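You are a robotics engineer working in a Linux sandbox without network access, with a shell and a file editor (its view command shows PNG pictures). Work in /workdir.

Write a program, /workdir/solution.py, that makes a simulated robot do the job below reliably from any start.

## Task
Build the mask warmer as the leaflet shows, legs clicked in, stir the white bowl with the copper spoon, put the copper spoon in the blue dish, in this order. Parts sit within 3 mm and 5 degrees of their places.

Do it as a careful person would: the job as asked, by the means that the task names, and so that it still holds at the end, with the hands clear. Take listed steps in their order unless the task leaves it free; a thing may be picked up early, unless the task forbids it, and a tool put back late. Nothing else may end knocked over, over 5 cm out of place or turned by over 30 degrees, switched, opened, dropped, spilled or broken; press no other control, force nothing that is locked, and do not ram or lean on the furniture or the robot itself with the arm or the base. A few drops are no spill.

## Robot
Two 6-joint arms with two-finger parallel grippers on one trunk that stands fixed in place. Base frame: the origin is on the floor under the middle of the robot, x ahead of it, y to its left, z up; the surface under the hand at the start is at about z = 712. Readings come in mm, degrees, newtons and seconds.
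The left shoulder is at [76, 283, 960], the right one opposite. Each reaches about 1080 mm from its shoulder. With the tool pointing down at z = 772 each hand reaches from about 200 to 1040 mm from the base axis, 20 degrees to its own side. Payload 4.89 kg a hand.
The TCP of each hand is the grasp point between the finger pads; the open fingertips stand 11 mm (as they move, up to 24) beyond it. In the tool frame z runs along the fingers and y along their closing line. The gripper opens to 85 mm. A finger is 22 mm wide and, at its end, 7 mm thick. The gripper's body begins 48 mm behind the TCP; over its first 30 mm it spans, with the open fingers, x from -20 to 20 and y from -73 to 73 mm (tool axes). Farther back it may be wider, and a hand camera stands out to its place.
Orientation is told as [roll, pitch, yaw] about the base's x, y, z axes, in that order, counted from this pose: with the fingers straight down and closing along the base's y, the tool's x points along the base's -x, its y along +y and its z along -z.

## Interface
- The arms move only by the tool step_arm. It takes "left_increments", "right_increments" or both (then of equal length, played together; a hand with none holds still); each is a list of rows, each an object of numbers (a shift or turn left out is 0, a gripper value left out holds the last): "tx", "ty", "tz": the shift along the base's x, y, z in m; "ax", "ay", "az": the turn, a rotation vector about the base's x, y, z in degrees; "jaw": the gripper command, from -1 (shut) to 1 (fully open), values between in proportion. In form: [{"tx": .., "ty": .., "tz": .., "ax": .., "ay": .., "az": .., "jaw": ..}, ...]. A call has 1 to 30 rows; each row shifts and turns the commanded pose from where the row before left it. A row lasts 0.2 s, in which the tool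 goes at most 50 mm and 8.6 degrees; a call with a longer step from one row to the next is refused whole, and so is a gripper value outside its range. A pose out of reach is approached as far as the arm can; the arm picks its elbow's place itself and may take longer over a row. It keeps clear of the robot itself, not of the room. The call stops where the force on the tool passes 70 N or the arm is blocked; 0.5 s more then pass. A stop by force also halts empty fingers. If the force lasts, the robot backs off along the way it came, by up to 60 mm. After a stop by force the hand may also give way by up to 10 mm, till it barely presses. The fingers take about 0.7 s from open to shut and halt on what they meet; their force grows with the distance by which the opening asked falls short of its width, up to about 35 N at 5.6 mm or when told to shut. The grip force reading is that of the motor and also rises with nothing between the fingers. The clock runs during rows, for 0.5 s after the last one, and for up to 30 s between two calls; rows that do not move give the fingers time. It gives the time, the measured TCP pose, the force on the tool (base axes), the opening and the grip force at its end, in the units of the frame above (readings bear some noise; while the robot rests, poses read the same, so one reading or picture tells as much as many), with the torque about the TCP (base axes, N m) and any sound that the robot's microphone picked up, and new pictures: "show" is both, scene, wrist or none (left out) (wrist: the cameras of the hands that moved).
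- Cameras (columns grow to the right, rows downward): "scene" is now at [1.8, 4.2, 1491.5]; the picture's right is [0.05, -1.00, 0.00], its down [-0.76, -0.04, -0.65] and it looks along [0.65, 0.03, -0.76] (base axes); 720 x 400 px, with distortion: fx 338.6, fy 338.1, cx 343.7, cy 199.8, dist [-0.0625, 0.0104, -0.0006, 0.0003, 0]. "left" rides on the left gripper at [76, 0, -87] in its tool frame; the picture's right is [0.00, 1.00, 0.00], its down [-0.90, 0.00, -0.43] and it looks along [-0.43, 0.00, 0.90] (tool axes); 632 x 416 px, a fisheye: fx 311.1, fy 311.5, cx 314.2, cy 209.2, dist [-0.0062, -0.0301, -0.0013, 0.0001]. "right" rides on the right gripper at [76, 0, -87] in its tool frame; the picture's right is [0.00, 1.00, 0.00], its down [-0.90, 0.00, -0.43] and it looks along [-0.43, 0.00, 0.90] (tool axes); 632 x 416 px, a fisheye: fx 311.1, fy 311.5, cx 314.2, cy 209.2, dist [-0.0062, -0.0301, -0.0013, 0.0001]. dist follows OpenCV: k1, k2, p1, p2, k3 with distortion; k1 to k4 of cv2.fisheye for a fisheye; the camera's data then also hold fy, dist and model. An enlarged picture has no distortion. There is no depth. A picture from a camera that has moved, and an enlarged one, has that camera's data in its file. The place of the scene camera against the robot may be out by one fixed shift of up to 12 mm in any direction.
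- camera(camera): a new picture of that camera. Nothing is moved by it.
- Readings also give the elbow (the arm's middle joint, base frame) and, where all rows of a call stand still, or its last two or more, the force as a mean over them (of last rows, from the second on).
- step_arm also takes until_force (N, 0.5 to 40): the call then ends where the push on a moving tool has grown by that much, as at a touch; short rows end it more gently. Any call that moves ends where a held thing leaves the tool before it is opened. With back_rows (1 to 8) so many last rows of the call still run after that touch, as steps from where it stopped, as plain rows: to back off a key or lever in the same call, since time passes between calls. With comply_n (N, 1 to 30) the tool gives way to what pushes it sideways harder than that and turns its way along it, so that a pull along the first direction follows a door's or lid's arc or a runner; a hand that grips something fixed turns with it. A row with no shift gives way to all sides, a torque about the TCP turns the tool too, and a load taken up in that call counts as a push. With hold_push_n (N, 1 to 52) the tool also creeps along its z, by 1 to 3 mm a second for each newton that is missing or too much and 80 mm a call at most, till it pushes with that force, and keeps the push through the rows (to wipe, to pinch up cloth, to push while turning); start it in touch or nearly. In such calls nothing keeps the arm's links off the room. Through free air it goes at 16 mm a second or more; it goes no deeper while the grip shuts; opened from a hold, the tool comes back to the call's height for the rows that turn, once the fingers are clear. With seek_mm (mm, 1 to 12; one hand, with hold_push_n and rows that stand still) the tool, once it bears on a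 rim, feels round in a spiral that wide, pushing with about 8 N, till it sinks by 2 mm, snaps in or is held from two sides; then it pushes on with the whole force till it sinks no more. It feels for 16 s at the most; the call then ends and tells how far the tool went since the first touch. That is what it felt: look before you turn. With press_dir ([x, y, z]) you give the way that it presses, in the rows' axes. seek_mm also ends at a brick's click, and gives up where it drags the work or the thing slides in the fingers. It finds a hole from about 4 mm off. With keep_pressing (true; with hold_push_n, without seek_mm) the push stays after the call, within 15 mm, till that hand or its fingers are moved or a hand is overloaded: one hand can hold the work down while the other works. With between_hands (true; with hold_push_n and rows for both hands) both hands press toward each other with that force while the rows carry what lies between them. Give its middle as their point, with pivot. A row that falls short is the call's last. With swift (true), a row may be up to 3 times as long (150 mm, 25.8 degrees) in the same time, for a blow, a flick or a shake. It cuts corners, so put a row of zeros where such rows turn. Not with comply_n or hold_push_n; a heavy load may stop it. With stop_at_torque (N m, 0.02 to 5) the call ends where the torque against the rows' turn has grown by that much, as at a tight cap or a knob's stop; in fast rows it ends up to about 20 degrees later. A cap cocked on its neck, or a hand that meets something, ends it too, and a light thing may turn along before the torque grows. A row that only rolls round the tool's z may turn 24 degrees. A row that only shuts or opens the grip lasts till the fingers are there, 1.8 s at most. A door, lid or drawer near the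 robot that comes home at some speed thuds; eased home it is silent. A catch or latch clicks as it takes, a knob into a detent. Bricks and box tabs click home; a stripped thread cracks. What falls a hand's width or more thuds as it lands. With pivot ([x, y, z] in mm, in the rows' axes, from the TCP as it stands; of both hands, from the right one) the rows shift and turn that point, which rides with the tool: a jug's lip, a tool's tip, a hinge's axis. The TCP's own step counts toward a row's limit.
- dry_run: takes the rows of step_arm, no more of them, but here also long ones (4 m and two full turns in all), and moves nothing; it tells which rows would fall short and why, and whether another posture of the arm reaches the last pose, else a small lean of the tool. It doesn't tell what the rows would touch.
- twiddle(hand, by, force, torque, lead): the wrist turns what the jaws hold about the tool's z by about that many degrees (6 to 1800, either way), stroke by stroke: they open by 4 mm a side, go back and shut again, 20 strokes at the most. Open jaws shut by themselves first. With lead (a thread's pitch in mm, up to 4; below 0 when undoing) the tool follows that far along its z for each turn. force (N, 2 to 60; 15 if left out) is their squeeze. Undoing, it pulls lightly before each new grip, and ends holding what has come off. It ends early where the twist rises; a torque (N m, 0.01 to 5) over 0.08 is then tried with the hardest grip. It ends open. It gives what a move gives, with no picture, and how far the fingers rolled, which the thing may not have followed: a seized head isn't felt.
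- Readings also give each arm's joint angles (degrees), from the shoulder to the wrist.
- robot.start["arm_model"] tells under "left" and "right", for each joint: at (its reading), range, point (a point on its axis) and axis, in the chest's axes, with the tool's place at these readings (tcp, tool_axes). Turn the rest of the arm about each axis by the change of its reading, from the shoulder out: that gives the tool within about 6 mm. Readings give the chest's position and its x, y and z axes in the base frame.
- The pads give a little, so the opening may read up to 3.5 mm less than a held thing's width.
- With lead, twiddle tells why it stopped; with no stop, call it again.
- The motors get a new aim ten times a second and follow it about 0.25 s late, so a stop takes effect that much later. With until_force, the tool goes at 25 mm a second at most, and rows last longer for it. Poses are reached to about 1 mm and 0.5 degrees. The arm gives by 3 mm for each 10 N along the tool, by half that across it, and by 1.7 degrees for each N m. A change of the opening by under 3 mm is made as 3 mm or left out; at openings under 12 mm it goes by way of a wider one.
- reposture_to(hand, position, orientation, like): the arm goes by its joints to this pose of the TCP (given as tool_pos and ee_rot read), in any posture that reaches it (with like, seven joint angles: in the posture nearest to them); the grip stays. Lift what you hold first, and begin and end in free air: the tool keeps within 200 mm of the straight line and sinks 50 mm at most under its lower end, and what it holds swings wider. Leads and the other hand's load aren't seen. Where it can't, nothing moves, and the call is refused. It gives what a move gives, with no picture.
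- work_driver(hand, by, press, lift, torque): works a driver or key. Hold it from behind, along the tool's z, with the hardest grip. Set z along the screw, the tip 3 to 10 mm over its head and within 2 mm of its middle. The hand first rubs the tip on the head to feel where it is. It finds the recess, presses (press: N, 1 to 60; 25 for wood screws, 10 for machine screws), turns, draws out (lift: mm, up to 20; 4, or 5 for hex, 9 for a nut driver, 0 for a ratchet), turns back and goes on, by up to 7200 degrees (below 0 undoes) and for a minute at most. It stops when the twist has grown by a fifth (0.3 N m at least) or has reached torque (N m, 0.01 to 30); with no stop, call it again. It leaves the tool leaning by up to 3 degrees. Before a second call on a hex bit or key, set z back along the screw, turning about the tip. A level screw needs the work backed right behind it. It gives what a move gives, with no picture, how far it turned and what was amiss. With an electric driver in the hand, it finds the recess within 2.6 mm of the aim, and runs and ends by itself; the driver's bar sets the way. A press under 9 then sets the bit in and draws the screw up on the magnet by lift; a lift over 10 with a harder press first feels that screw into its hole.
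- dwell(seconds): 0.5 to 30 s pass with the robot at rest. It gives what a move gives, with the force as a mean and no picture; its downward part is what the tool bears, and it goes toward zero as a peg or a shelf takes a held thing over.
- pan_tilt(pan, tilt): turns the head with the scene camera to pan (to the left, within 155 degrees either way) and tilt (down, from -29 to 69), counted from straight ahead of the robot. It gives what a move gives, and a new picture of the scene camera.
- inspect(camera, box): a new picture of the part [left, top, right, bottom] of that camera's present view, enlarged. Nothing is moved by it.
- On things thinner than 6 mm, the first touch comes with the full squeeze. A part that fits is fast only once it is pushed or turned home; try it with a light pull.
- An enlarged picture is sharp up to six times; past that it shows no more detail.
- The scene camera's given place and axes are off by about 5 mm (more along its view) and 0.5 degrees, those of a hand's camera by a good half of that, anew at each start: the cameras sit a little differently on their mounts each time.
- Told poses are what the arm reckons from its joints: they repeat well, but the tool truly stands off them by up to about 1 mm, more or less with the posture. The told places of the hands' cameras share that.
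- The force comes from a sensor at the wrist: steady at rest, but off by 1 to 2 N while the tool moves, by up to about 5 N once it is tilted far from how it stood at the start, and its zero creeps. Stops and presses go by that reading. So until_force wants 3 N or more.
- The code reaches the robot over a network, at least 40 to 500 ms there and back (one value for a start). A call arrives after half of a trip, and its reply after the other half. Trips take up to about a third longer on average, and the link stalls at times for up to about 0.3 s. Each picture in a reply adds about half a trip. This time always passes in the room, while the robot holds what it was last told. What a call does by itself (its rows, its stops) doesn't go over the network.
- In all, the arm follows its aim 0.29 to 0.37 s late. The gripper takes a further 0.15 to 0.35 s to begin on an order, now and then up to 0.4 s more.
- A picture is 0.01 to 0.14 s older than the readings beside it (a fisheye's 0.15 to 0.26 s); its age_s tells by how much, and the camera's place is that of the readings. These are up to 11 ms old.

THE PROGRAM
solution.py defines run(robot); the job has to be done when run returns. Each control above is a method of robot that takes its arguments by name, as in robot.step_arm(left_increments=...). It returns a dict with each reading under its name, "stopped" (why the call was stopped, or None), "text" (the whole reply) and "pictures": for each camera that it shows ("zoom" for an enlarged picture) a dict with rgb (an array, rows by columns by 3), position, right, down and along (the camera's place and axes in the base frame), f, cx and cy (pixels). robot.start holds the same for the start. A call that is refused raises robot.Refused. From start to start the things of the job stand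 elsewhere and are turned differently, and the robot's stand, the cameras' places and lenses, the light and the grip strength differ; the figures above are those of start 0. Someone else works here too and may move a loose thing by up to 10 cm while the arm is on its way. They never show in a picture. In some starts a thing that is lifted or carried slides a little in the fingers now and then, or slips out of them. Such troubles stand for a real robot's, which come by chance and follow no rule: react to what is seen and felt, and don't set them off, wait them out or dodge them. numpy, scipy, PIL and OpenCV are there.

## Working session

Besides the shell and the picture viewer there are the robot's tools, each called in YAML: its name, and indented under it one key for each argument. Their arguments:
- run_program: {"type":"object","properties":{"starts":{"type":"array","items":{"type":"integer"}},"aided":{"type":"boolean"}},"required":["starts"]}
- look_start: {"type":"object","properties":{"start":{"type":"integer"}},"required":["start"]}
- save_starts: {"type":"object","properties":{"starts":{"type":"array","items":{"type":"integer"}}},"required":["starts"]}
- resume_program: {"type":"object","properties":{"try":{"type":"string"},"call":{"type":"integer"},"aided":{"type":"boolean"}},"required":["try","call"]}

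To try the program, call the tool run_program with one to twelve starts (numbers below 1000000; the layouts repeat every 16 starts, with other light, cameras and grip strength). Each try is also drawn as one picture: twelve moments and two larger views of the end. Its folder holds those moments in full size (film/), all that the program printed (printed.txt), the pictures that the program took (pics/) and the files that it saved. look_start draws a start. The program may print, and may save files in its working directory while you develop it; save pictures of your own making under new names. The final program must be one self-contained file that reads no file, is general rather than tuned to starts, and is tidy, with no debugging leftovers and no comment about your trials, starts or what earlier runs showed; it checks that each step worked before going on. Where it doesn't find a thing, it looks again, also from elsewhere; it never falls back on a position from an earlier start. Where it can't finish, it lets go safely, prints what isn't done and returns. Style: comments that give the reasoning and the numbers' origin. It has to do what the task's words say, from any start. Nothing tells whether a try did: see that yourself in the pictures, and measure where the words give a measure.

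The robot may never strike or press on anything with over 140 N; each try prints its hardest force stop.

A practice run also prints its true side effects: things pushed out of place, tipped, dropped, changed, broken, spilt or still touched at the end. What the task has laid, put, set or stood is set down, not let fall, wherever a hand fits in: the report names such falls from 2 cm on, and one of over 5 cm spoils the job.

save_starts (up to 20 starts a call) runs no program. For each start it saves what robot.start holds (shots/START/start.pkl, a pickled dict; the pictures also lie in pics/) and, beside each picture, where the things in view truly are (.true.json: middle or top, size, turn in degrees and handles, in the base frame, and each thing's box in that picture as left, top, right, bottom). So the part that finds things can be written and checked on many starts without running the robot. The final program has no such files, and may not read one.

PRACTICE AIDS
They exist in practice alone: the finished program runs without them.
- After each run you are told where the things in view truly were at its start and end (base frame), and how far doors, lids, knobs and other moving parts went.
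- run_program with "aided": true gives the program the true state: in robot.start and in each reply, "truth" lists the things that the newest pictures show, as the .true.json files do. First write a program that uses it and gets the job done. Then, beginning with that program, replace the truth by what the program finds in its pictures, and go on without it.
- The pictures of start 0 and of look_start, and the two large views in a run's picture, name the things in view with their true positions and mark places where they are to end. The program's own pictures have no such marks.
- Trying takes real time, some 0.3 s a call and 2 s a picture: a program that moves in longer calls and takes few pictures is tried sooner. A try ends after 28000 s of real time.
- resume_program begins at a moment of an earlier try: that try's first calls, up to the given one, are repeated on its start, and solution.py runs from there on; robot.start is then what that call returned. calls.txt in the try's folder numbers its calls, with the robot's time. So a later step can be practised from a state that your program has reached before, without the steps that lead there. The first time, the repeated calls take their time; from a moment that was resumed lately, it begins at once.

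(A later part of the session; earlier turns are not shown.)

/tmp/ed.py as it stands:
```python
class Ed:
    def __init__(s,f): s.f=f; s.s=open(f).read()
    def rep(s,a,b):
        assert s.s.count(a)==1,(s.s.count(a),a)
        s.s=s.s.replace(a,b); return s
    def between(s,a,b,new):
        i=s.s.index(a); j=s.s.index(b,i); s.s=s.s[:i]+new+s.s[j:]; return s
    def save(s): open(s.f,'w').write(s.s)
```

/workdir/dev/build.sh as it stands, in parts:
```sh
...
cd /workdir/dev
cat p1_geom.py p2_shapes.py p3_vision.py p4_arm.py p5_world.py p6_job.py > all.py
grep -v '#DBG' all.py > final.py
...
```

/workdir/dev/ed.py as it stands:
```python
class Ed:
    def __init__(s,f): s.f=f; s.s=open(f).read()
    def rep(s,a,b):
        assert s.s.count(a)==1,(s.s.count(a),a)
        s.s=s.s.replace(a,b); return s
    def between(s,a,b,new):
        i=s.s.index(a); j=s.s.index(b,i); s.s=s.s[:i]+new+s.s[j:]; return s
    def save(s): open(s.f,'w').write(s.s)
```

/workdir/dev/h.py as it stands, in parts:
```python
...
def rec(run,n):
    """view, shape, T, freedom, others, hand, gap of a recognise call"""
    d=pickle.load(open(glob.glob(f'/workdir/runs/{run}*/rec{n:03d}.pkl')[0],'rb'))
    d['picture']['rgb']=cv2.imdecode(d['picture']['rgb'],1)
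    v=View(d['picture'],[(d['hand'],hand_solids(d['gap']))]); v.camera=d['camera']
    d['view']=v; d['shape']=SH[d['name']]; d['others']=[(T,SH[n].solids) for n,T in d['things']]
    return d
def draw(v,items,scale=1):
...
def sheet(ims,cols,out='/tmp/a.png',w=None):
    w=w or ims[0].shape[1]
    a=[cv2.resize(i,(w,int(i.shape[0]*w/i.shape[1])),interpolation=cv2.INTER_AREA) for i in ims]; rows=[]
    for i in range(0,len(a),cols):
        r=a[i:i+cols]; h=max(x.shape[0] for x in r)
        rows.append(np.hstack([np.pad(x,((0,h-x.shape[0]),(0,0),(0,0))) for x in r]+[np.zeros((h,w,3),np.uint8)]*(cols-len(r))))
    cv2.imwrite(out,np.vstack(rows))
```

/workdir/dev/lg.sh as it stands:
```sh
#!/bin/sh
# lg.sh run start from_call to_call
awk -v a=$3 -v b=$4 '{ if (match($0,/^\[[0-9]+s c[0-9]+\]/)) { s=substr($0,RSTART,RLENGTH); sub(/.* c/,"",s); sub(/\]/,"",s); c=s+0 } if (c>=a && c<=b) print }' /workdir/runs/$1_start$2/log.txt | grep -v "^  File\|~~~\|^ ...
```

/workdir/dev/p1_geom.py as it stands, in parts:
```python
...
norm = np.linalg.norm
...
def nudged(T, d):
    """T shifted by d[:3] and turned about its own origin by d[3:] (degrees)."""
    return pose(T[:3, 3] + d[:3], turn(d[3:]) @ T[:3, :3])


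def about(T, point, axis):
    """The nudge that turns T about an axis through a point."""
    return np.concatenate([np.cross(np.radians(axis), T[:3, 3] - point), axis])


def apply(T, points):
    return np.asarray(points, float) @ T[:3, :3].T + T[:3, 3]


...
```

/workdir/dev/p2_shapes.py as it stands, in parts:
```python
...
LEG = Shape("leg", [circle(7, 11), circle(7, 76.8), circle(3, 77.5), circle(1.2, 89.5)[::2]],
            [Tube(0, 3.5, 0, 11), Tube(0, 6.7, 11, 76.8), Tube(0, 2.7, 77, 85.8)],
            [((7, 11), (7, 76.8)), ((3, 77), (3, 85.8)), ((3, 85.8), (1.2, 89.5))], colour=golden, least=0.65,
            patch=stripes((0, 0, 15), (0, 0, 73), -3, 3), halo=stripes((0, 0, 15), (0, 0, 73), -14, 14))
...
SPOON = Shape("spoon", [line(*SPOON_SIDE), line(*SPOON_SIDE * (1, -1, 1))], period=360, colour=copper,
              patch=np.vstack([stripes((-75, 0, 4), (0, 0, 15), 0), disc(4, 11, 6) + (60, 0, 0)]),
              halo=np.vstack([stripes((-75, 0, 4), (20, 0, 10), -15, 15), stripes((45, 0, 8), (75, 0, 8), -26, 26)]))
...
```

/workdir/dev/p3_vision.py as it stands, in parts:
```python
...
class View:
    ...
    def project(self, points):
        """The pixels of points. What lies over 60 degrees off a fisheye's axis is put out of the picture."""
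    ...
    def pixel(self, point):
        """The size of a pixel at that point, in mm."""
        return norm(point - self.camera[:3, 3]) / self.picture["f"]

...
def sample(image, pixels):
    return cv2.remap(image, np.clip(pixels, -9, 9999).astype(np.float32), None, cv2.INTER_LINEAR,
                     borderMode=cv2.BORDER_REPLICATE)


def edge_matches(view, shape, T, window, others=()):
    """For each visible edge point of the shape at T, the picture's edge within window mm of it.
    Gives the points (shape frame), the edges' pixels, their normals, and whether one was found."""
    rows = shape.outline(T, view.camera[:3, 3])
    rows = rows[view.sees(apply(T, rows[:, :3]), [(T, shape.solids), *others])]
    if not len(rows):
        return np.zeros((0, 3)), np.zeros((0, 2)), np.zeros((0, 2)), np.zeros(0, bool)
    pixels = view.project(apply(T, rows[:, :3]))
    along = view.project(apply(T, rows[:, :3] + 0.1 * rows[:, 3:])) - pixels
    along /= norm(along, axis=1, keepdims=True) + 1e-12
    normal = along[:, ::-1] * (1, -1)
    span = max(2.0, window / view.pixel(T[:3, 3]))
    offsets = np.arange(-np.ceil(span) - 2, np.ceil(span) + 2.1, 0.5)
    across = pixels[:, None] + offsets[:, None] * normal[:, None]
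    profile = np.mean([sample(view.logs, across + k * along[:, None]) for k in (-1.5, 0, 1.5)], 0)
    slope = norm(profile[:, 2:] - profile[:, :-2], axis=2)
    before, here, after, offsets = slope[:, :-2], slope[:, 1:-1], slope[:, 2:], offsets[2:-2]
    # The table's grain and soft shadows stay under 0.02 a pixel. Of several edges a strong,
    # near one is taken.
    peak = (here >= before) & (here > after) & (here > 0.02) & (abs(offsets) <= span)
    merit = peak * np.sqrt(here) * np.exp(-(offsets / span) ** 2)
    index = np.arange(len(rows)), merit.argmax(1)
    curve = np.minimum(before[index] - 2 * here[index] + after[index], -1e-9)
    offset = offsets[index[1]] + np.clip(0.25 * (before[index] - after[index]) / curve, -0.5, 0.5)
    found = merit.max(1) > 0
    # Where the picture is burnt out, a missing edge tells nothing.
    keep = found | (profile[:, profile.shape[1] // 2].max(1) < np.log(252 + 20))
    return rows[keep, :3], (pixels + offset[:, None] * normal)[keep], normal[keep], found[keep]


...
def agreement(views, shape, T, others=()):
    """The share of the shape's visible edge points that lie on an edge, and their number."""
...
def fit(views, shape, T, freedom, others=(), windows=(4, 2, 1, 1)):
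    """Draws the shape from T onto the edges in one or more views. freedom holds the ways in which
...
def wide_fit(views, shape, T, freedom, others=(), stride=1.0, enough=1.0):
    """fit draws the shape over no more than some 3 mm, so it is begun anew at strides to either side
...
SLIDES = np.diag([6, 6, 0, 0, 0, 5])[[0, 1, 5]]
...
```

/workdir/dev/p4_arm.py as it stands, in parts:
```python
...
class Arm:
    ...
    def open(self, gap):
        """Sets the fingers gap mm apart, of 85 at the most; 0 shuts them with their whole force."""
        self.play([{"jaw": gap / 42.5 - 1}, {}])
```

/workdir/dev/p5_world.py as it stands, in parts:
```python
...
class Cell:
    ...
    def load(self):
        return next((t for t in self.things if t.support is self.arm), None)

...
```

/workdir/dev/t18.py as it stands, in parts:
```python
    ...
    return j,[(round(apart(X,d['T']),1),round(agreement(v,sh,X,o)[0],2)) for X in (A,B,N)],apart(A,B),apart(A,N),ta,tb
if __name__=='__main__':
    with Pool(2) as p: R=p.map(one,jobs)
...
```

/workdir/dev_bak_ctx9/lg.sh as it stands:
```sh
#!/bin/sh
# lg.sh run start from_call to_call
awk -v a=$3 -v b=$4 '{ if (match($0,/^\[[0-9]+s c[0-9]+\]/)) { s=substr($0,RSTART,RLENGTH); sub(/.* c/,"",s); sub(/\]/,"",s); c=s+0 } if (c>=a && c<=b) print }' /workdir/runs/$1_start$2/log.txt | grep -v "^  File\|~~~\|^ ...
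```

View /tmp/a.png

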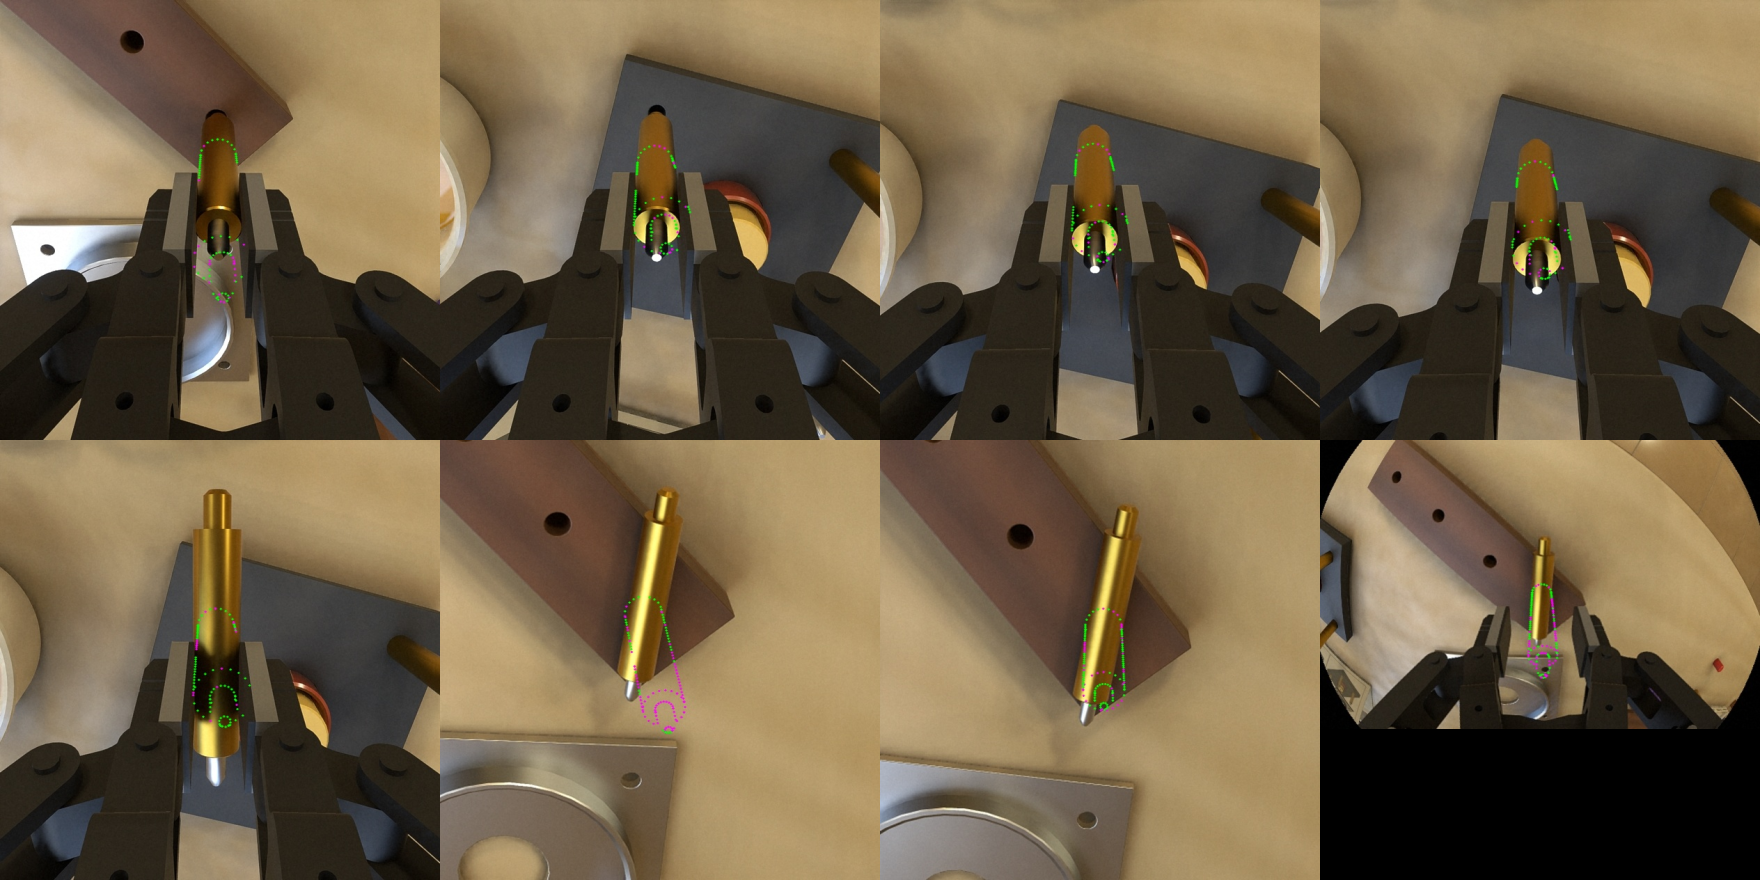

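```bash
cd /workdir/dev; nproc; free -g | head -2; ./lg.sh 054 93 112 150 200 | grep -v borne_out | head -40; ls ../runs | sed 's/_start.*//' | sort | uniq -c | tail -12 | tr '\n' ' '
```

```text
2
               total        used        free      shared  buff/cache   available
Mem:               3           0           3           0           0           3
[258s c113] #32 check_load leg ok (809.4,152.1,749.9 y65.2 t1.5) d=[ 1.4 1.3 -0.8] r=[ 1.5 -0.6 0.2] ag=0.73/83 col=-0.03
 in hand leg [ 1.4 1.3 -0.8] [-1.6 -0.4 0. ] w 13.7 slide 1.2
[258s c113] bring [-24. 775. 9.]
[264s c115] #33 confirm base ok (768.6,-75.3,711.9 y45.2 t0.0) d=[-1.2 -0.9 0. ] r=[ 0. 0. -0.] ag=0.92/225 col=0.84
[264s c116] #34 check_load leg ok (840.6,-74.1,777.8 y61.1 t3.0) d=[-2.6 0.1 0.3] r=[0.1 3.2 0.8] ag=0.68/80 col=-0.03
 in hand leg [-2.6 0.1 0.3] [ 0.6 3.1 -1. ] w 13.7 slide 0.4
[268s c118] #35 confirm base ok (768.3,-75.2,711.9 y45.2 t0.0) d=[-0.2 0.1 0. ] r=[ 0. 0. -0.] ag=0.93/223 col=0.86
[268s c119] #36 check_load leg ok (845.5,-75.2,776.7 y60.4 t3.7) d=[ 3.4 -0.9 -0. ] r=[-0.9 -3.8 0.1] ag=0.68/78 col=-0.11
 in hand leg [ 3.4 -0.9 -0. ] [-0.2 -3.9 -0. ] w 13.7 slide 0.2
[271s c121] #37 confirm base ok (768.8,-75.2,711.9 y45.2 t0.0) d=[ 0.5 -0.1 0. ] r=[0. 0. 0.] ag=0.93/224 col=0.86
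[271s c122] #38 check_load leg ok (841.0,-75.3,777.0 y60.3 t1.0) d=[-0.7 0.4 -0.8] r=[-0.6 0.6 -0.1] ag=0.65/89 col=-0.05
 in hand leg [-0.7 0.4 -0.8] [ 0.8 0.4 -0. ] w 13.7 slide 1.2
[277s c124] line_up [ 0.4 0.3 17.3]
[278s c125] creep (True, ([-0.3, 0.2, 16.8]), [1.6, -0.4, 0.5], '(841.9,-74.4,735.2 y60.5 t0.4)')
[280s c126] [838.5, -74.3, 804.1] w 13.7 g 21.3 F [0.0, 0.1, 10.2] []
[301s c129] [838.7, -74.7, 802.0] w 13.7 g 22.2 F [-0.6, 0.1, 6.7] ['the left tool went since the first touch: [0.6, -0.2, -2.1]']
[302s c130] TROUBLE the leg did not click
Trouble (click in leg 1): the leg did not click
[304s c131] [838.7, -74.7, 802.0] w 13.7 g 21.5 F [-0.2, -0.7, 0.0] []
[306s c132] bring [-24. 777. -7.]
[308s c134] #39 confirm base ok (768.2,-75.2,711.9 y45.2 t0.0) d=[-0.6 0. 0. ] r=[0. 0. 0.] ag=0.90/224 col=0.88
[308s c135] #40 check_load leg ok (835.8,-71.3,776.9 y45.3 t8.2) d=[-6.9 3.1 -1. ] r=[ 3.9 7.2 -0.1] ag=0.96/82 col=0.08
 in hand leg [-6.9 3.1 -1. ] [ 0.3 8.2 -0. ] w 13.7 slide 1.7
[312s c137] #41 confirm base ok (768.5,-75.4,711.9 y45.2 t0.0) d=[ 0.4 -0.2 0. ] r=[ 0. 0. -0.] ag=0.93/202 col=0.79
[312s c138] #42 check_load leg ok (842.1,-74.8,777.6 y45.2 t0.2) d=[0.1 0.2 0.2] r=[ 0.1 0.2 -0. ] ag=0.93/83 col=0.11
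 in hand leg [0.1 0.2 0.2] [ 0. 0.2 -0. ] w 13.7 slide 0.4
[315s c139] line_up [ 0.2 0. 15.5]
[318s c140] creep (True, ([-0.2, 0.1, 4.2]), [-0.6, -0.9, 0.2], '(842.1,-75.0,722.6 y45.1 t0.2)')
[320s c141] [837.9, -73.2, 792.0] w 13.7 g 22.3 F [-1.7, -0.3, 10.7] []
[322s c142] [838.0, -73.3, 772.1] w 13.7 g 21.6 F [-0.6, 1.2, 12.8] ['heard: snap']
[337s c150] #43 spot leg block ok (840.7,221.2,711.9 y65.0 t0.0) d=[0.4 0.1 0. ] r=[ 0. 0. -0.6] ag=0.98/149 col=1.00
      1 043       1 044       1 045       4 046       3 047       8 048       1 049       1 050       1 051      12 052      12 053      12 054 
```

```bash
cd /workdir/dev; python - <<'E'
from h import *
sheet([cv2.imread(f'../runs/054_start93/ov{n:03d}.jpg') for n in (31,32,34,38,40,42)],3,w=480)
E
./lg.sh 054 93 108 113; grep -h "check_load leg ok" ../runs/05[234]*/log.txt ../runs/048*/log.txt | sed 's/.*ag=//; s/\/.*//' | sort | uniq -c | tr '\n' ' '
```

```text
[253s c109] creep (False, ([ 0.4, -0.9, -0.6]), [-0.1, -0.1, -0.2], '')
[253s c110] #31 confirm leg ok (808.2,151.8,720.9 y65.0 t0.0) d=[-0.4 -0.3 0. ] r=[ 0. 0. -0.] ag=0.89/130 col=0.13
[255s c111] [806.2, 151.8, 788.2] w 13.9 g 21.5 F [-0.6, 0.2, -0.2] []
[258s c113] #32 check_load leg ok (809.4,152.1,749.9 y65.2 t1.5) d=[ 1.4 1.3 -0.8] r=[ 1.5 -0.6 0.2] ag=0.73/83 col=-0.03
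 in hand leg [ 1.4 1.3 -0.8] [-1.6 -0.4 0. ] w 13.7 slide 1.2
[258s c113] bring [-24. 775. 9.]
      1 0.65       2 0.68       1 0.72       1 0.73       1 0.76       2 0.82       1 0.83       1 0.86       1 0.87       1 0.88       4 0.89       6 0.90      12 0.91      29 0.92      31 0.93      36 0.94      43 0.95      63 0.96      57 0.97       9 0.98      45 0.99      13 1.00 
```

View /tmp/a.png

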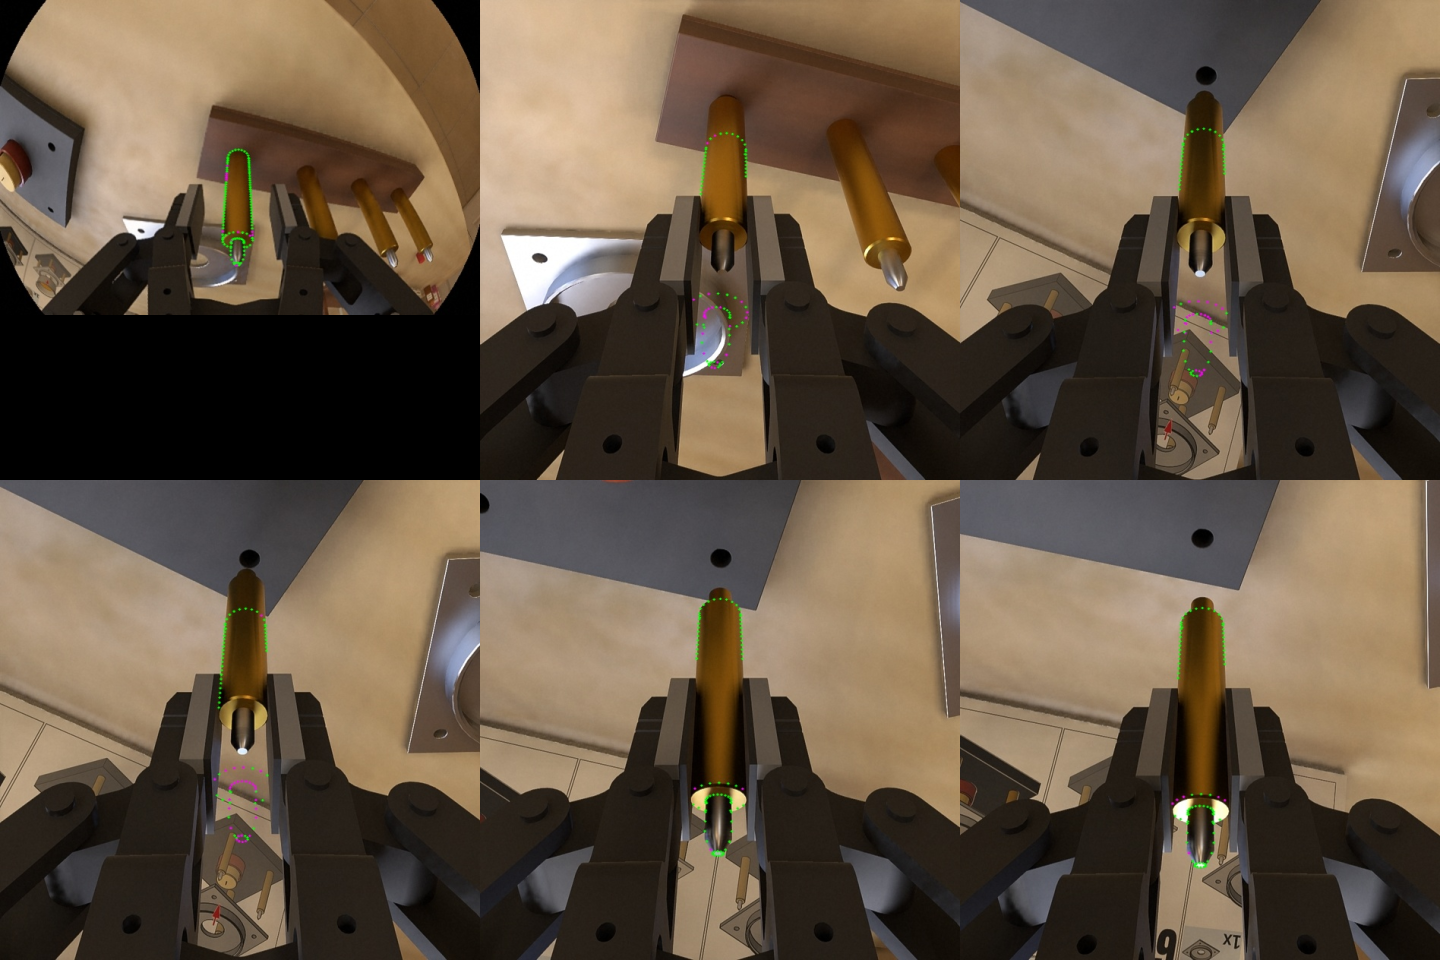

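```bash
cd /workdir/dev; cat > t21.py <<'E'
# dataset of true fits and synthetic false fits
from h import *
import re,random
rng=np.random.default_rng(int(sys.argv[1])); random.seed(1)
items=[]
for run in sorted(glob.glob('/workdir/runs/05[234]_start*')+glob.glob('/workdir/runs/04[78]_start*')):
    name=run.split('/')[-1]
    for n,who,sh in re.findall(r'#(\d+) (check_load|confirm|spot|check_seated) ([a-z ]+) ok',open(run+'/log.txt').read()):
        n=int(n)
        if name=='054_start98' and n>=53 or name=='054_start93' and 32<=n<=38: continue
        items.append((name,n,who,sh))
import collections
groups=collections.defaultdict(list)
for it in items: groups[it[2:]].append(it)
pick=[]
for k,v in groups.items():
    random.shuffle(v); pick+=v[:110 if k[1] in('leg','spoon') else 48]
out=[]
for name,n,who,sh in pick[int(sys.argv[1])::2]:
    d=rec(name,n); v=d['view']; F=d['F']; shape=d['shape']; neg=None
    for _ in range(3):
        a=rng.uniform(0,6.28); r=rng.uniform(8,25)
        dd=np.array([r*np.cos(a),r*np.sin(a),0,0,0,rng.normal()*8 if shape.period else 0])
        if who=='check_load': dd=np.array([0,0,r*rng.choice([-1,1]),0,0,0])
        G=fit([v],shape,nudged(F,dd),d['freedom'],d['others'])
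        if norm(apply(G,shape.points)-apply(F,shape.points),axis=1).mean()>6: neg=G; break
    out.append((name,n,who,sh,F,neg))
pickle.dump(out,open(f'/tmp/ds{sys.argv[1]}.pkl','wb')); print(len(out))
E
export OMP_NUM_THREADS=1; (time python t21.py 0 & python t21.py 1; wait) 2>&1 | tail -6
```

```text
784
784

real	0m21.779s
user	0m18.623s
sys	0m0.903s
```

```bash
cd /workdir/dev; cat > t22.py <<'E'
from h import *
import collections
def feats(view,shape,T,others):
    pts,edge,normal,found=edge_matches(view,shape,T,1.0,others)
    if not len(pts): return None
    miss=abs(((view.project(apply(T,pts))-edge)*normal).sum(1))
    ok=found&(miss<max(1.2,0.5/view.pixel(T[:3,3])))
    along=normal[:,::-1]*(1,-1)
    def S(a,b): return sample(view.logs,(edge+a*normal+b*along)[None])[0]
    def Sm(a): return (S(a,-1.5)+S(a,0)+S(a,1.5))/3
    ac=norm(Sm(.5)-Sm(-.5),axis=1)
    ac1=norm(S(1,0)-S(-1,0),axis=1); al1=norm(S(0,1)-S(0,-1),axis=1)
    side=[norm(Sm(k+.5)-Sm(k-.5),axis=1) for k in (-3,3)]
    return dict(ok=ok,ac=ac,ratio=al1/(ac1+1e-6),smin=np.minimum(*side),smax=np.maximum(*side),miss=miss)
if __name__=='__main__':
    ds=pickle.load(open(f'/tmp/ds{sys.argv[1]}.pkl','rb')); out=[]
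    if sys.argv[1]=='0':
        for name,ns in (('054_start98',(53,55,57,59,61,66,67,72,73)),('054_start93',(32,34,36,38))):
            for n in ns: d=rec(name,n); ds.append((name,n,'REAL','leg',None,d['F']))
    for name,n,who,sh,F,neg in ds:
        d=rec(name,n)
        out.append((name,n,who,sh,*[None if T is None else feats(d['view'],d['shape'],T,d['others']) for T in (F,neg)]))
    pickle.dump(out,open(f'/tmp/ft{sys.argv[1]}.pkl','wb'))
E
export OMP_NUM_THREADS=1; (python t22.py 0 & python t22.py 1; wait); cat > t23.py <<'E'
import pickle,numpy as np,collections
ds=pickle.load(open('/tmp/ft0.pkl','rb'))+pickle.load(open('/tmp/ft1.pkl','rb'))
V={'now':lambda f:f['ok'],
 'ori.5':lambda f:f['ok']&(f['ratio']<.5),
 'prom':lambda f:f['ok']&(f['ac']-f['smin']>.015),
 'prom2x':lambda f:f['ok']&(f['ac']>2*f['smin']),
 'ori+2x':lambda f:f['ok']&(f['ratio']<.5)&(f['ac']>2*f['smin']),
 'o.35':lambda f:f['ok']&(f['ratio']<.35)}
G=collections.defaultdict(list)
for d in ds: G[(d[3],d[2])].append(d)
print(' '*26,*[f'{k:24s}' for k in V]); print(' '*26,'pos min,5%,50% neg95,max')
for k in sorted(G):
    row=[]
    for v in V.values():
        p=np.array([v(d[4]).mean() for d in G[k] if d[4] is not None] or [0]); n=np.array([v(d[5]).mean() for d in G[k] if d[5] is not None and len(d[5]['ok'])>=25] or [0])
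        row.append('%3d%3d%3d |%3d%3d%3d     '%tuple(100*x for x in(p.min(),np.percentile(p,5),np.median(p),np.median(n),np.percentile(n,95),n.max())))
    print(f'{k[0]:9s}{k[1]:13s}{len(G[k]):4d}',*row)
E
python t23.py
```

```text
                           now                      ori.5                    prom                     prom2x                   ori+2x                   o.35                    
                           pos min,5%,50% neg95,max
base     confirm        48  76 79 91 | 23 47 59       69 75 88 | 14 28 42       71 77 90 | 19 35 50       71 76 90 | 17 35 49       67 74 88 | 11 25 37       67 72 87 | 11 22 39     
base     spot           48  85 90 98 | 17 42 44       85 90 97 | 12 28 41       85 90 98 | 12 32 40       85 90 97 | 12 32 42       85 90 97 |  9 25 40       85 90 96 |  9 25 40     
bowl     check_load     48  71 76 90 | 34 47 51       68 74 86 | 22 34 40       69 75 88 | 25 38 42       59 69 87 | 25 38 41       56 67 85 | 16 29 37       65 72 85 | 17 28 34     
bowl     check_seated   48  83 91 94 | 25 37 38       83 90 93 | 19 30 33       82 89 93 | 20 28 32       82 87 91 | 20 27 32       82 87 91 | 17 24 29       81 89 92 | 14 26 28     
bowl     confirm        48  64 80 91 | 29 42 45       62 80 89 | 19 34 35       64 79 90 | 20 32 37       63 78 89 | 20 29 33       61 78 88 | 15 25 26       61 79 87 | 14 27 32     
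bowl     spot           48  80 86 93 | 21 32 40       80 86 92 | 17 29 35       80 86 92 | 16 26 32       80 85 91 | 17 26 33       80 85 91 | 14 23 29       79 85 92 | 14 25 31     
candle   check_load     48  90 90 95 | 42 62 69       86 88 93 | 36 50 55       88 90 95 | 39 56 67       89 90 94 | 40 58 64       86 88 92 | 35 47 52       81 82 89 | 33 44 45     
candle   check_seated   47  92 95 97 | 26 54 63       92 94 96 | 14 35 45       92 94 97 | 21 51 53       92 93 95 | 20 49 54       92 93 95 | 12 31 44       91 93 96 |  9 29 41     
candle   confirm        48  85 86 98 | 11 21 35       84 85 96 |  5 17 22       85 86 98 |  9 19 29       84 85 96 |  9 20 31       83 84 95 |  5 16 20       81 83 93 |  4 15 16     
candle   spot           47  93 95 97 | 12 32 33       91 92 97 |  7 22 25       91 93 97 | 11 25 28       88 89 92 | 10 25 29       87 88 92 |  6 19 21       83 88 95 |  4 18 22     
cup      check_load     48  89 90 95 | 67 86 90       85 87 94 | 45 54 63       86 87 95 | 53 73 83       86 87 94 | 53 68 79       83 85 93 | 36 47 49       80 82 90 | 35 45 50     
cup      check_seated   47  98 98100 | 32 65 81       97 98 99 | 13 40 49       98 98 99 | 26 52 67       94 95 97 | 22 51 65       94 95 97 | 10 33 39       97 98 98 |  9 27 35     
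cup      confirm        48  90 93 96 | 37 66 71       85 90 94 | 20 37 55       89 92 96 | 31 55 67       89 92 96 | 30 54 64       85 90 94 | 17 34 50       83 88 93 | 14 30 44     
cup      spot           48  95 96 98 | 27 49 58       93 93 96 | 10 25 49       94 95 97 | 20 41 47       94 95 97 | 18 38 44       92 93 95 |  8 22 31       90 91 94 |  6 18 36     
dish     confirm        48  72 79 88 | 34 66 84       68 77 87 | 24 60 80       54 72 86 | 24 52 77       45 52 81 | 23 44 61       44 52 77 | 20 42 60       66 72 84 | 20 54 73     
dish     spot           48  73 76 89 | 35 53 67       73 75 88 | 31 46 65       71 75 88 | 25 43 65       51 63 80 | 22 39 54       51 62 80 | 19 35 54       71 74 86 | 28 44 62     
leg      REAL           13   0  0  0 | 72 79 79        0  0  0 | 47 55 57        0  0  0 | 64 72 72        0  0  0 | 60 64 67        0  0  0 | 38 47 49        0  0  0 | 38 50 51     
leg      check_load    110  86 90 94 | 60 79 93       71 76 82 | 37 58 75       86 88 94 | 53 72 92       82 85 92 | 42 70 92       71 74 81 | 29 56 72       62 70 76 | 33 55 68     
leg      confirm       110  68 74 89 | 35 70 77       62 65 83 | 22 39 69       65 73 89 | 28 56 71       62 69 87 | 27 54 73       59 62 81 | 18 34 67       54 60 79 | 16 34 63     
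leg blockspot           48  80 83 95 | 29 47 54       70 76 91 | 20 32 39       61 78 91 | 19 34 42       60 73 90 | 20 35 42       58 68 88 | 15 26 31       54 72 89 | 17 28 33     
plate    check_load     48  75 82 91 | 37 54 56       72 77 86 | 26 44 50       74 78 88 | 30 48 52       72 75 85 | 25 47 51       68 72 82 | 18 40 48       67 73 82 | 21 39 46     
plate    check_seated   47  73 76 87 | 32 43 51       71 72 83 | 21 33 42       73 74 85 | 25 37 40       71 72 82 | 23 34 39       67 69 78 | 16 28 33       68 70 81 | 16 29 39     
plate    confirm        48  70 73 83 | 28 43 53       63 68 77 | 17 31 39       66 71 82 | 21 32 46       65 69 79 | 20 30 44       62 65 75 | 14 22 33       62 64 75 | 14 28 37     
plate    spot           48  82 91 97 | 23 38 39       80 91 96 | 16 33 36       80 90 96 | 18 30 35       77 86 93 | 16 27 33       76 86 92 | 10 22 29       79 88 94 | 12 28 33     
spoon    check_load    110  60 62 75 | 58 77 86       42 49 64 | 44 67 81       54 59 72 | 51 75 85       43 53 68 | 46 70 80       36 42 59 | 37 64 75       38 45 59 | 39 62 75     
spoon    check_seated   45  64 71 86 | 41 56 72       63 64 80 | 26 50 61       64 69 85 | 30 55 68       56 68 83 | 28 52 67       53 64 80 | 20 47 61       57 61 76 | 20 46 58     
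spoon    confirm       110  57 74 85 | 38 59 72       51 62 76 | 23 46 58       52 70 82 | 31 54 63       50 64 77 | 27 54 62       45 55 71 | 17 45 57       45 56 71 | 17 42 54     
spoon    spot           79  70 79 86 | 30 50 67       65 73 81 | 21 40 60       65 77 85 | 21 44 65       59 73 82 | 19 40 58       56 68 77 | 14 34 56       59 70 77 | 18 39 56     
```

```bash
cd /workdir/dev; python - <<'E'
from ed import Ed
e=Ed('p3_vision.py')
e.rep('''    profile = np.mean([sample(view.logs, across + k * along[:, None]) for k in (-1.5, 0, 1.5)], 0)
''','''    cuts = [sample(view.logs, across + k * along[:, None]) for k in (-1.5, 0, 1.5)]
    profile = np.mean(cuts, 0)
''')
e.rep('''    # The table's grain and soft shadows stay under 0.02 a pixel. Of several edges a strong,
    # near one is taken.
    peak = (here >= before) & (here > after) & (here > 0.02) & (abs(offsets) <= span)
''','''    # The table's grain and soft shadows stay under 0.02 a pixel. Shiny parts are full of edges, so one
    # has to run within 27 degrees of the right way. Of several a strong, near one is taken.
    askew = norm(cuts[2] - cuts[0], axis=2)[:, 2:-2] / 3
    peak = (here >= before) & (here > after) & (here > np.maximum(0.02, 2 * askew)) & (abs(offsets) <= span)
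''')
e.save()
E
cat > t24.py <<'E'
# replay recognise with the present code: true cases from their old start, false ones from a displaced start
from h import *
k=int(sys.argv[1]); ds=pickle.load(open(f'/tmp/ds{k}.pkl','rb')); out=[]
if k==0:
    for name,ns,who in (('054_start98',(53,55,57,59,61),'check_load'),('054_start98',(66,67,72,73),'confirm'),('054_start93',(32,34,36,38),'check_load')):
        for n in ns: d=rec(name,n); ds.append((name,n,who,'REAL',None,d['T']))
for i,(name,n,who,sh,F,neg) in enumerate(ds):
    if sh not in('leg','REAL','spoon') and i%2: continue
    d=rec(name,n); v=d['view']; shape=d['shape']; fr=d['freedom']; stride,enough=.3,.8
    if who=='check_load': stride,enough=1,(.5 if shape is SPOON else 1)
    if who=='check_seated':
        stride,enough=1,1
        if shape is SPOON: fr=[*SLIDES,about(d['T'],d['T'][:3,3],8*d['T'][:3,0])]; stride=.5
    r=[]
    for T in (None if F is None else d['T'],neg if i%2==0 or sh=='REAL' else None):
        if T is None: r.append(None); continue
        G=wide_fit([v],shape,T,fr,d['others'],stride,enough); a,c=agreement([v],shape,G,d['others'])
        r.append((a,c,99 if F is None else norm(apply(G,shape.points)-apply(F,shape.points),axis=1).mean(),G))
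    out.append((name,n,who,sh,*r))
pickle.dump(out,open(f'/tmp/rp{k}.pkl','wb'))
E
cat > t25.py <<'E'
import pickle,numpy as np,collections
ds=pickle.load(open('/tmp/rp0.pkl','rb'))+pickle.load(open('/tmp/rp1.pkl','rb'))
G=collections.defaultdict(list)
for d in ds: G[(d[3],d[2])].append(d)
print(' '*26,'pos min,5%,50% | moved 50,95,max | neg n, refound, false: 50,95,max')
for k in sorted(G):
    p=np.array([d[4][:3] for d in G[k] if d[4]] or [(0,0,0)]); n=np.array([d[5][:3] for d in G[k] if d[5]] or [(0,0,0)])
    f=n[(n[:,2]>4)&(n[:,1]>=25),0]; f=f if len(f) else np.zeros(1)
    print(f'{k[0]:9s}{k[1]:13s}{len(G[k]):4d}','%3d%3d%3d |%4.1f %4.1f %4.1f |%3d%3d %3d%3d%3d'%(*100*np.percentile(p[:,0],[0,5,50]),*np.percentile(p[:,2],[50,95,100]),len(n),(n[:,2]<=4).sum(),*100*np.percentile(f,[50,95,100])))
E
export OMP_NUM_THREADS=1; (time python t24.py 0 & python t24.py 1; wait) 2>&1 | tail -4; python t25.py
```

```text
Still running in the background as job /tmp/bash_jobs.1000/998b5c792e92 (pid 11284).
```

```bash
cat /tmp/bash_jobs.1000/998b5c792e92/stdout /tmp/bash_jobs.1000/998b5c792e92/stderr
```

```text
real	14m31.754s
user	14m17.364s
sys	0m0.789s
                           pos min,5%,50% | moved 50,95,max | neg n, refound, false: 50,95,max
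REAL     check_load      9   0  0  0 | 0.0  0.0  0.0 |  9  0  56 62 63
REAL     confirm         4   0  0  0 | 0.0  0.0  0.0 |  4  0  40 51 53
base     confirm        24  71 75 90 | 0.0  0.1  0.2 | 24  3  35 84 86
base     spot           24  91 91 98 | 0.0  0.1  0.1 | 24 10  30 45 48
bowl     check_load     24  76 79 90 | 0.5  1.6  1.7 | 24 10  57 76 83
bowl     check_seated   24  83 91 93 | 0.0  0.1  0.6 | 24  7  30 39 42
bowl     confirm        24  76 84 91 | 0.1  0.6  0.9 | 24  7  27 91 95
bowl     spot           24  81 85 93 | 0.1  2.6  4.5 | 24 10  27 44 45
candle   check_load     24  88 90 94 | 0.0  0.6  1.3 | 24 10  62 77 78
candle   check_seated   23  94 95 96 | 0.0  0.0  0.1 | 23  6  33 57 57
candle   confirm        24  85 85 97 | 0.1  0.4  0.4 | 24  7  19 45 49
candle   spot           24  92 92 97 | 0.0  0.1  0.1 | 24  8  21 45 48
cup      check_load     24  87 89 95 | 0.0  0.5  1.0 | 24  4  69 78 83
cup      check_seated   24  96 97 99 | 0.0  0.0  0.0 | 24 13  38 66 70
cup      confirm        24  87 90 95 | 0.0  0.1  0.2 | 24  7  41 90 90
cup      spot           24  95 95 96 | 0.0  0.2  0.2 | 24 11  18 46 47
dish     confirm        24  78 80 89 | 0.0  2.7  3.8 | 24  5  75100100
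dish     spot           24  81 82 89 | 0.1  3.9  4.2 | 24 12  61 89 94
leg      check_load    110  76 80 85 | 0.1  1.6  2.8 | 54  7  64 83 88
leg      confirm       110  62 67 85 | 0.0  0.2  4.1 | 56 17  41 69 87
leg blockspot           24  75 80 93 | 0.0  0.1  2.1 | 24  4  30 78 80
plate    check_load     24  81 81 87 | 0.0  0.2  1.3 | 24 11  47 61 64
plate    check_seated   24  72 73 84 | 0.1  0.6  1.3 | 24  6  27 39 43
plate    confirm        24  66 70 78 | 0.0  0.2  0.4 | 24 11  28 47 55
plate    spot           24  80 89 96 | 0.0  0.0  0.1 | 24 18  20 41 44
spoon    check_load    110  50 53 68 | 0.2  1.5  5.3 | 54  3  60 75 85
spoon    check_seated   45  68 72 87 | 0.6  1.8  3.4 | 22  8  56 66 68
spoon    confirm       110  53 64 78 | 0.1  2.0  4.4 | 56  9  49 61 69
spoon    spot           79  68 74 83 | 0.0  0.1  0.6 | 39 13  40 63 69
```

```bash
cd /workdir/dev; python - <<'E'
from h import *
ds=pickle.load(open('/tmp/rp0.pkl','rb'))+pickle.load(open('/tmp/rp1.pkl','rb'))
ims=[]
for who,cnt in (('confirm',4),('check_load',4)):
    L=sorted([d for d in ds if d[3]=='leg' and d[2]==who],key=lambda d:d[4][0])
    for d in L[:cnt-1]+[L[len(L)//2]]:
        r=rec(d[0],d[1]); v=r['view']; G=d[4][3]; print(d[:3],round(d[4][0],2),d[4][1])
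        c=v.project(apply(G,[(0,0,11),(0,0,89)])); m=c.mean(0); h=norm(c[0]-c[1])*.62+8; s=440/(2*h)
        im=draw(v,[(LEG,G,r['others'])],s); x,y=np.int32((m-h)*s); im=np.pad(im,((200,200),(200,200),(0,0)))
        ims.append(im[y+200:y+640,x+200+70:x+640-70])
sheet(ims,8)
E
```

```text
('047_start55', 52, 'confirm') 0.62 130
('053_start79', 50, 'confirm') 0.65 130
('053_start83', 30, 'confirm') 0.66 130
('052_start76', 32, 'confirm') 0.85 130
('053_start79', 46, 'check_load') 0.77 73
('052_start70', 40, 'check_load') 0.77 69
('053_start86', 40, 'check_load') 0.77 70
('052_start69', 63, 'check_load') 0.86 93
```

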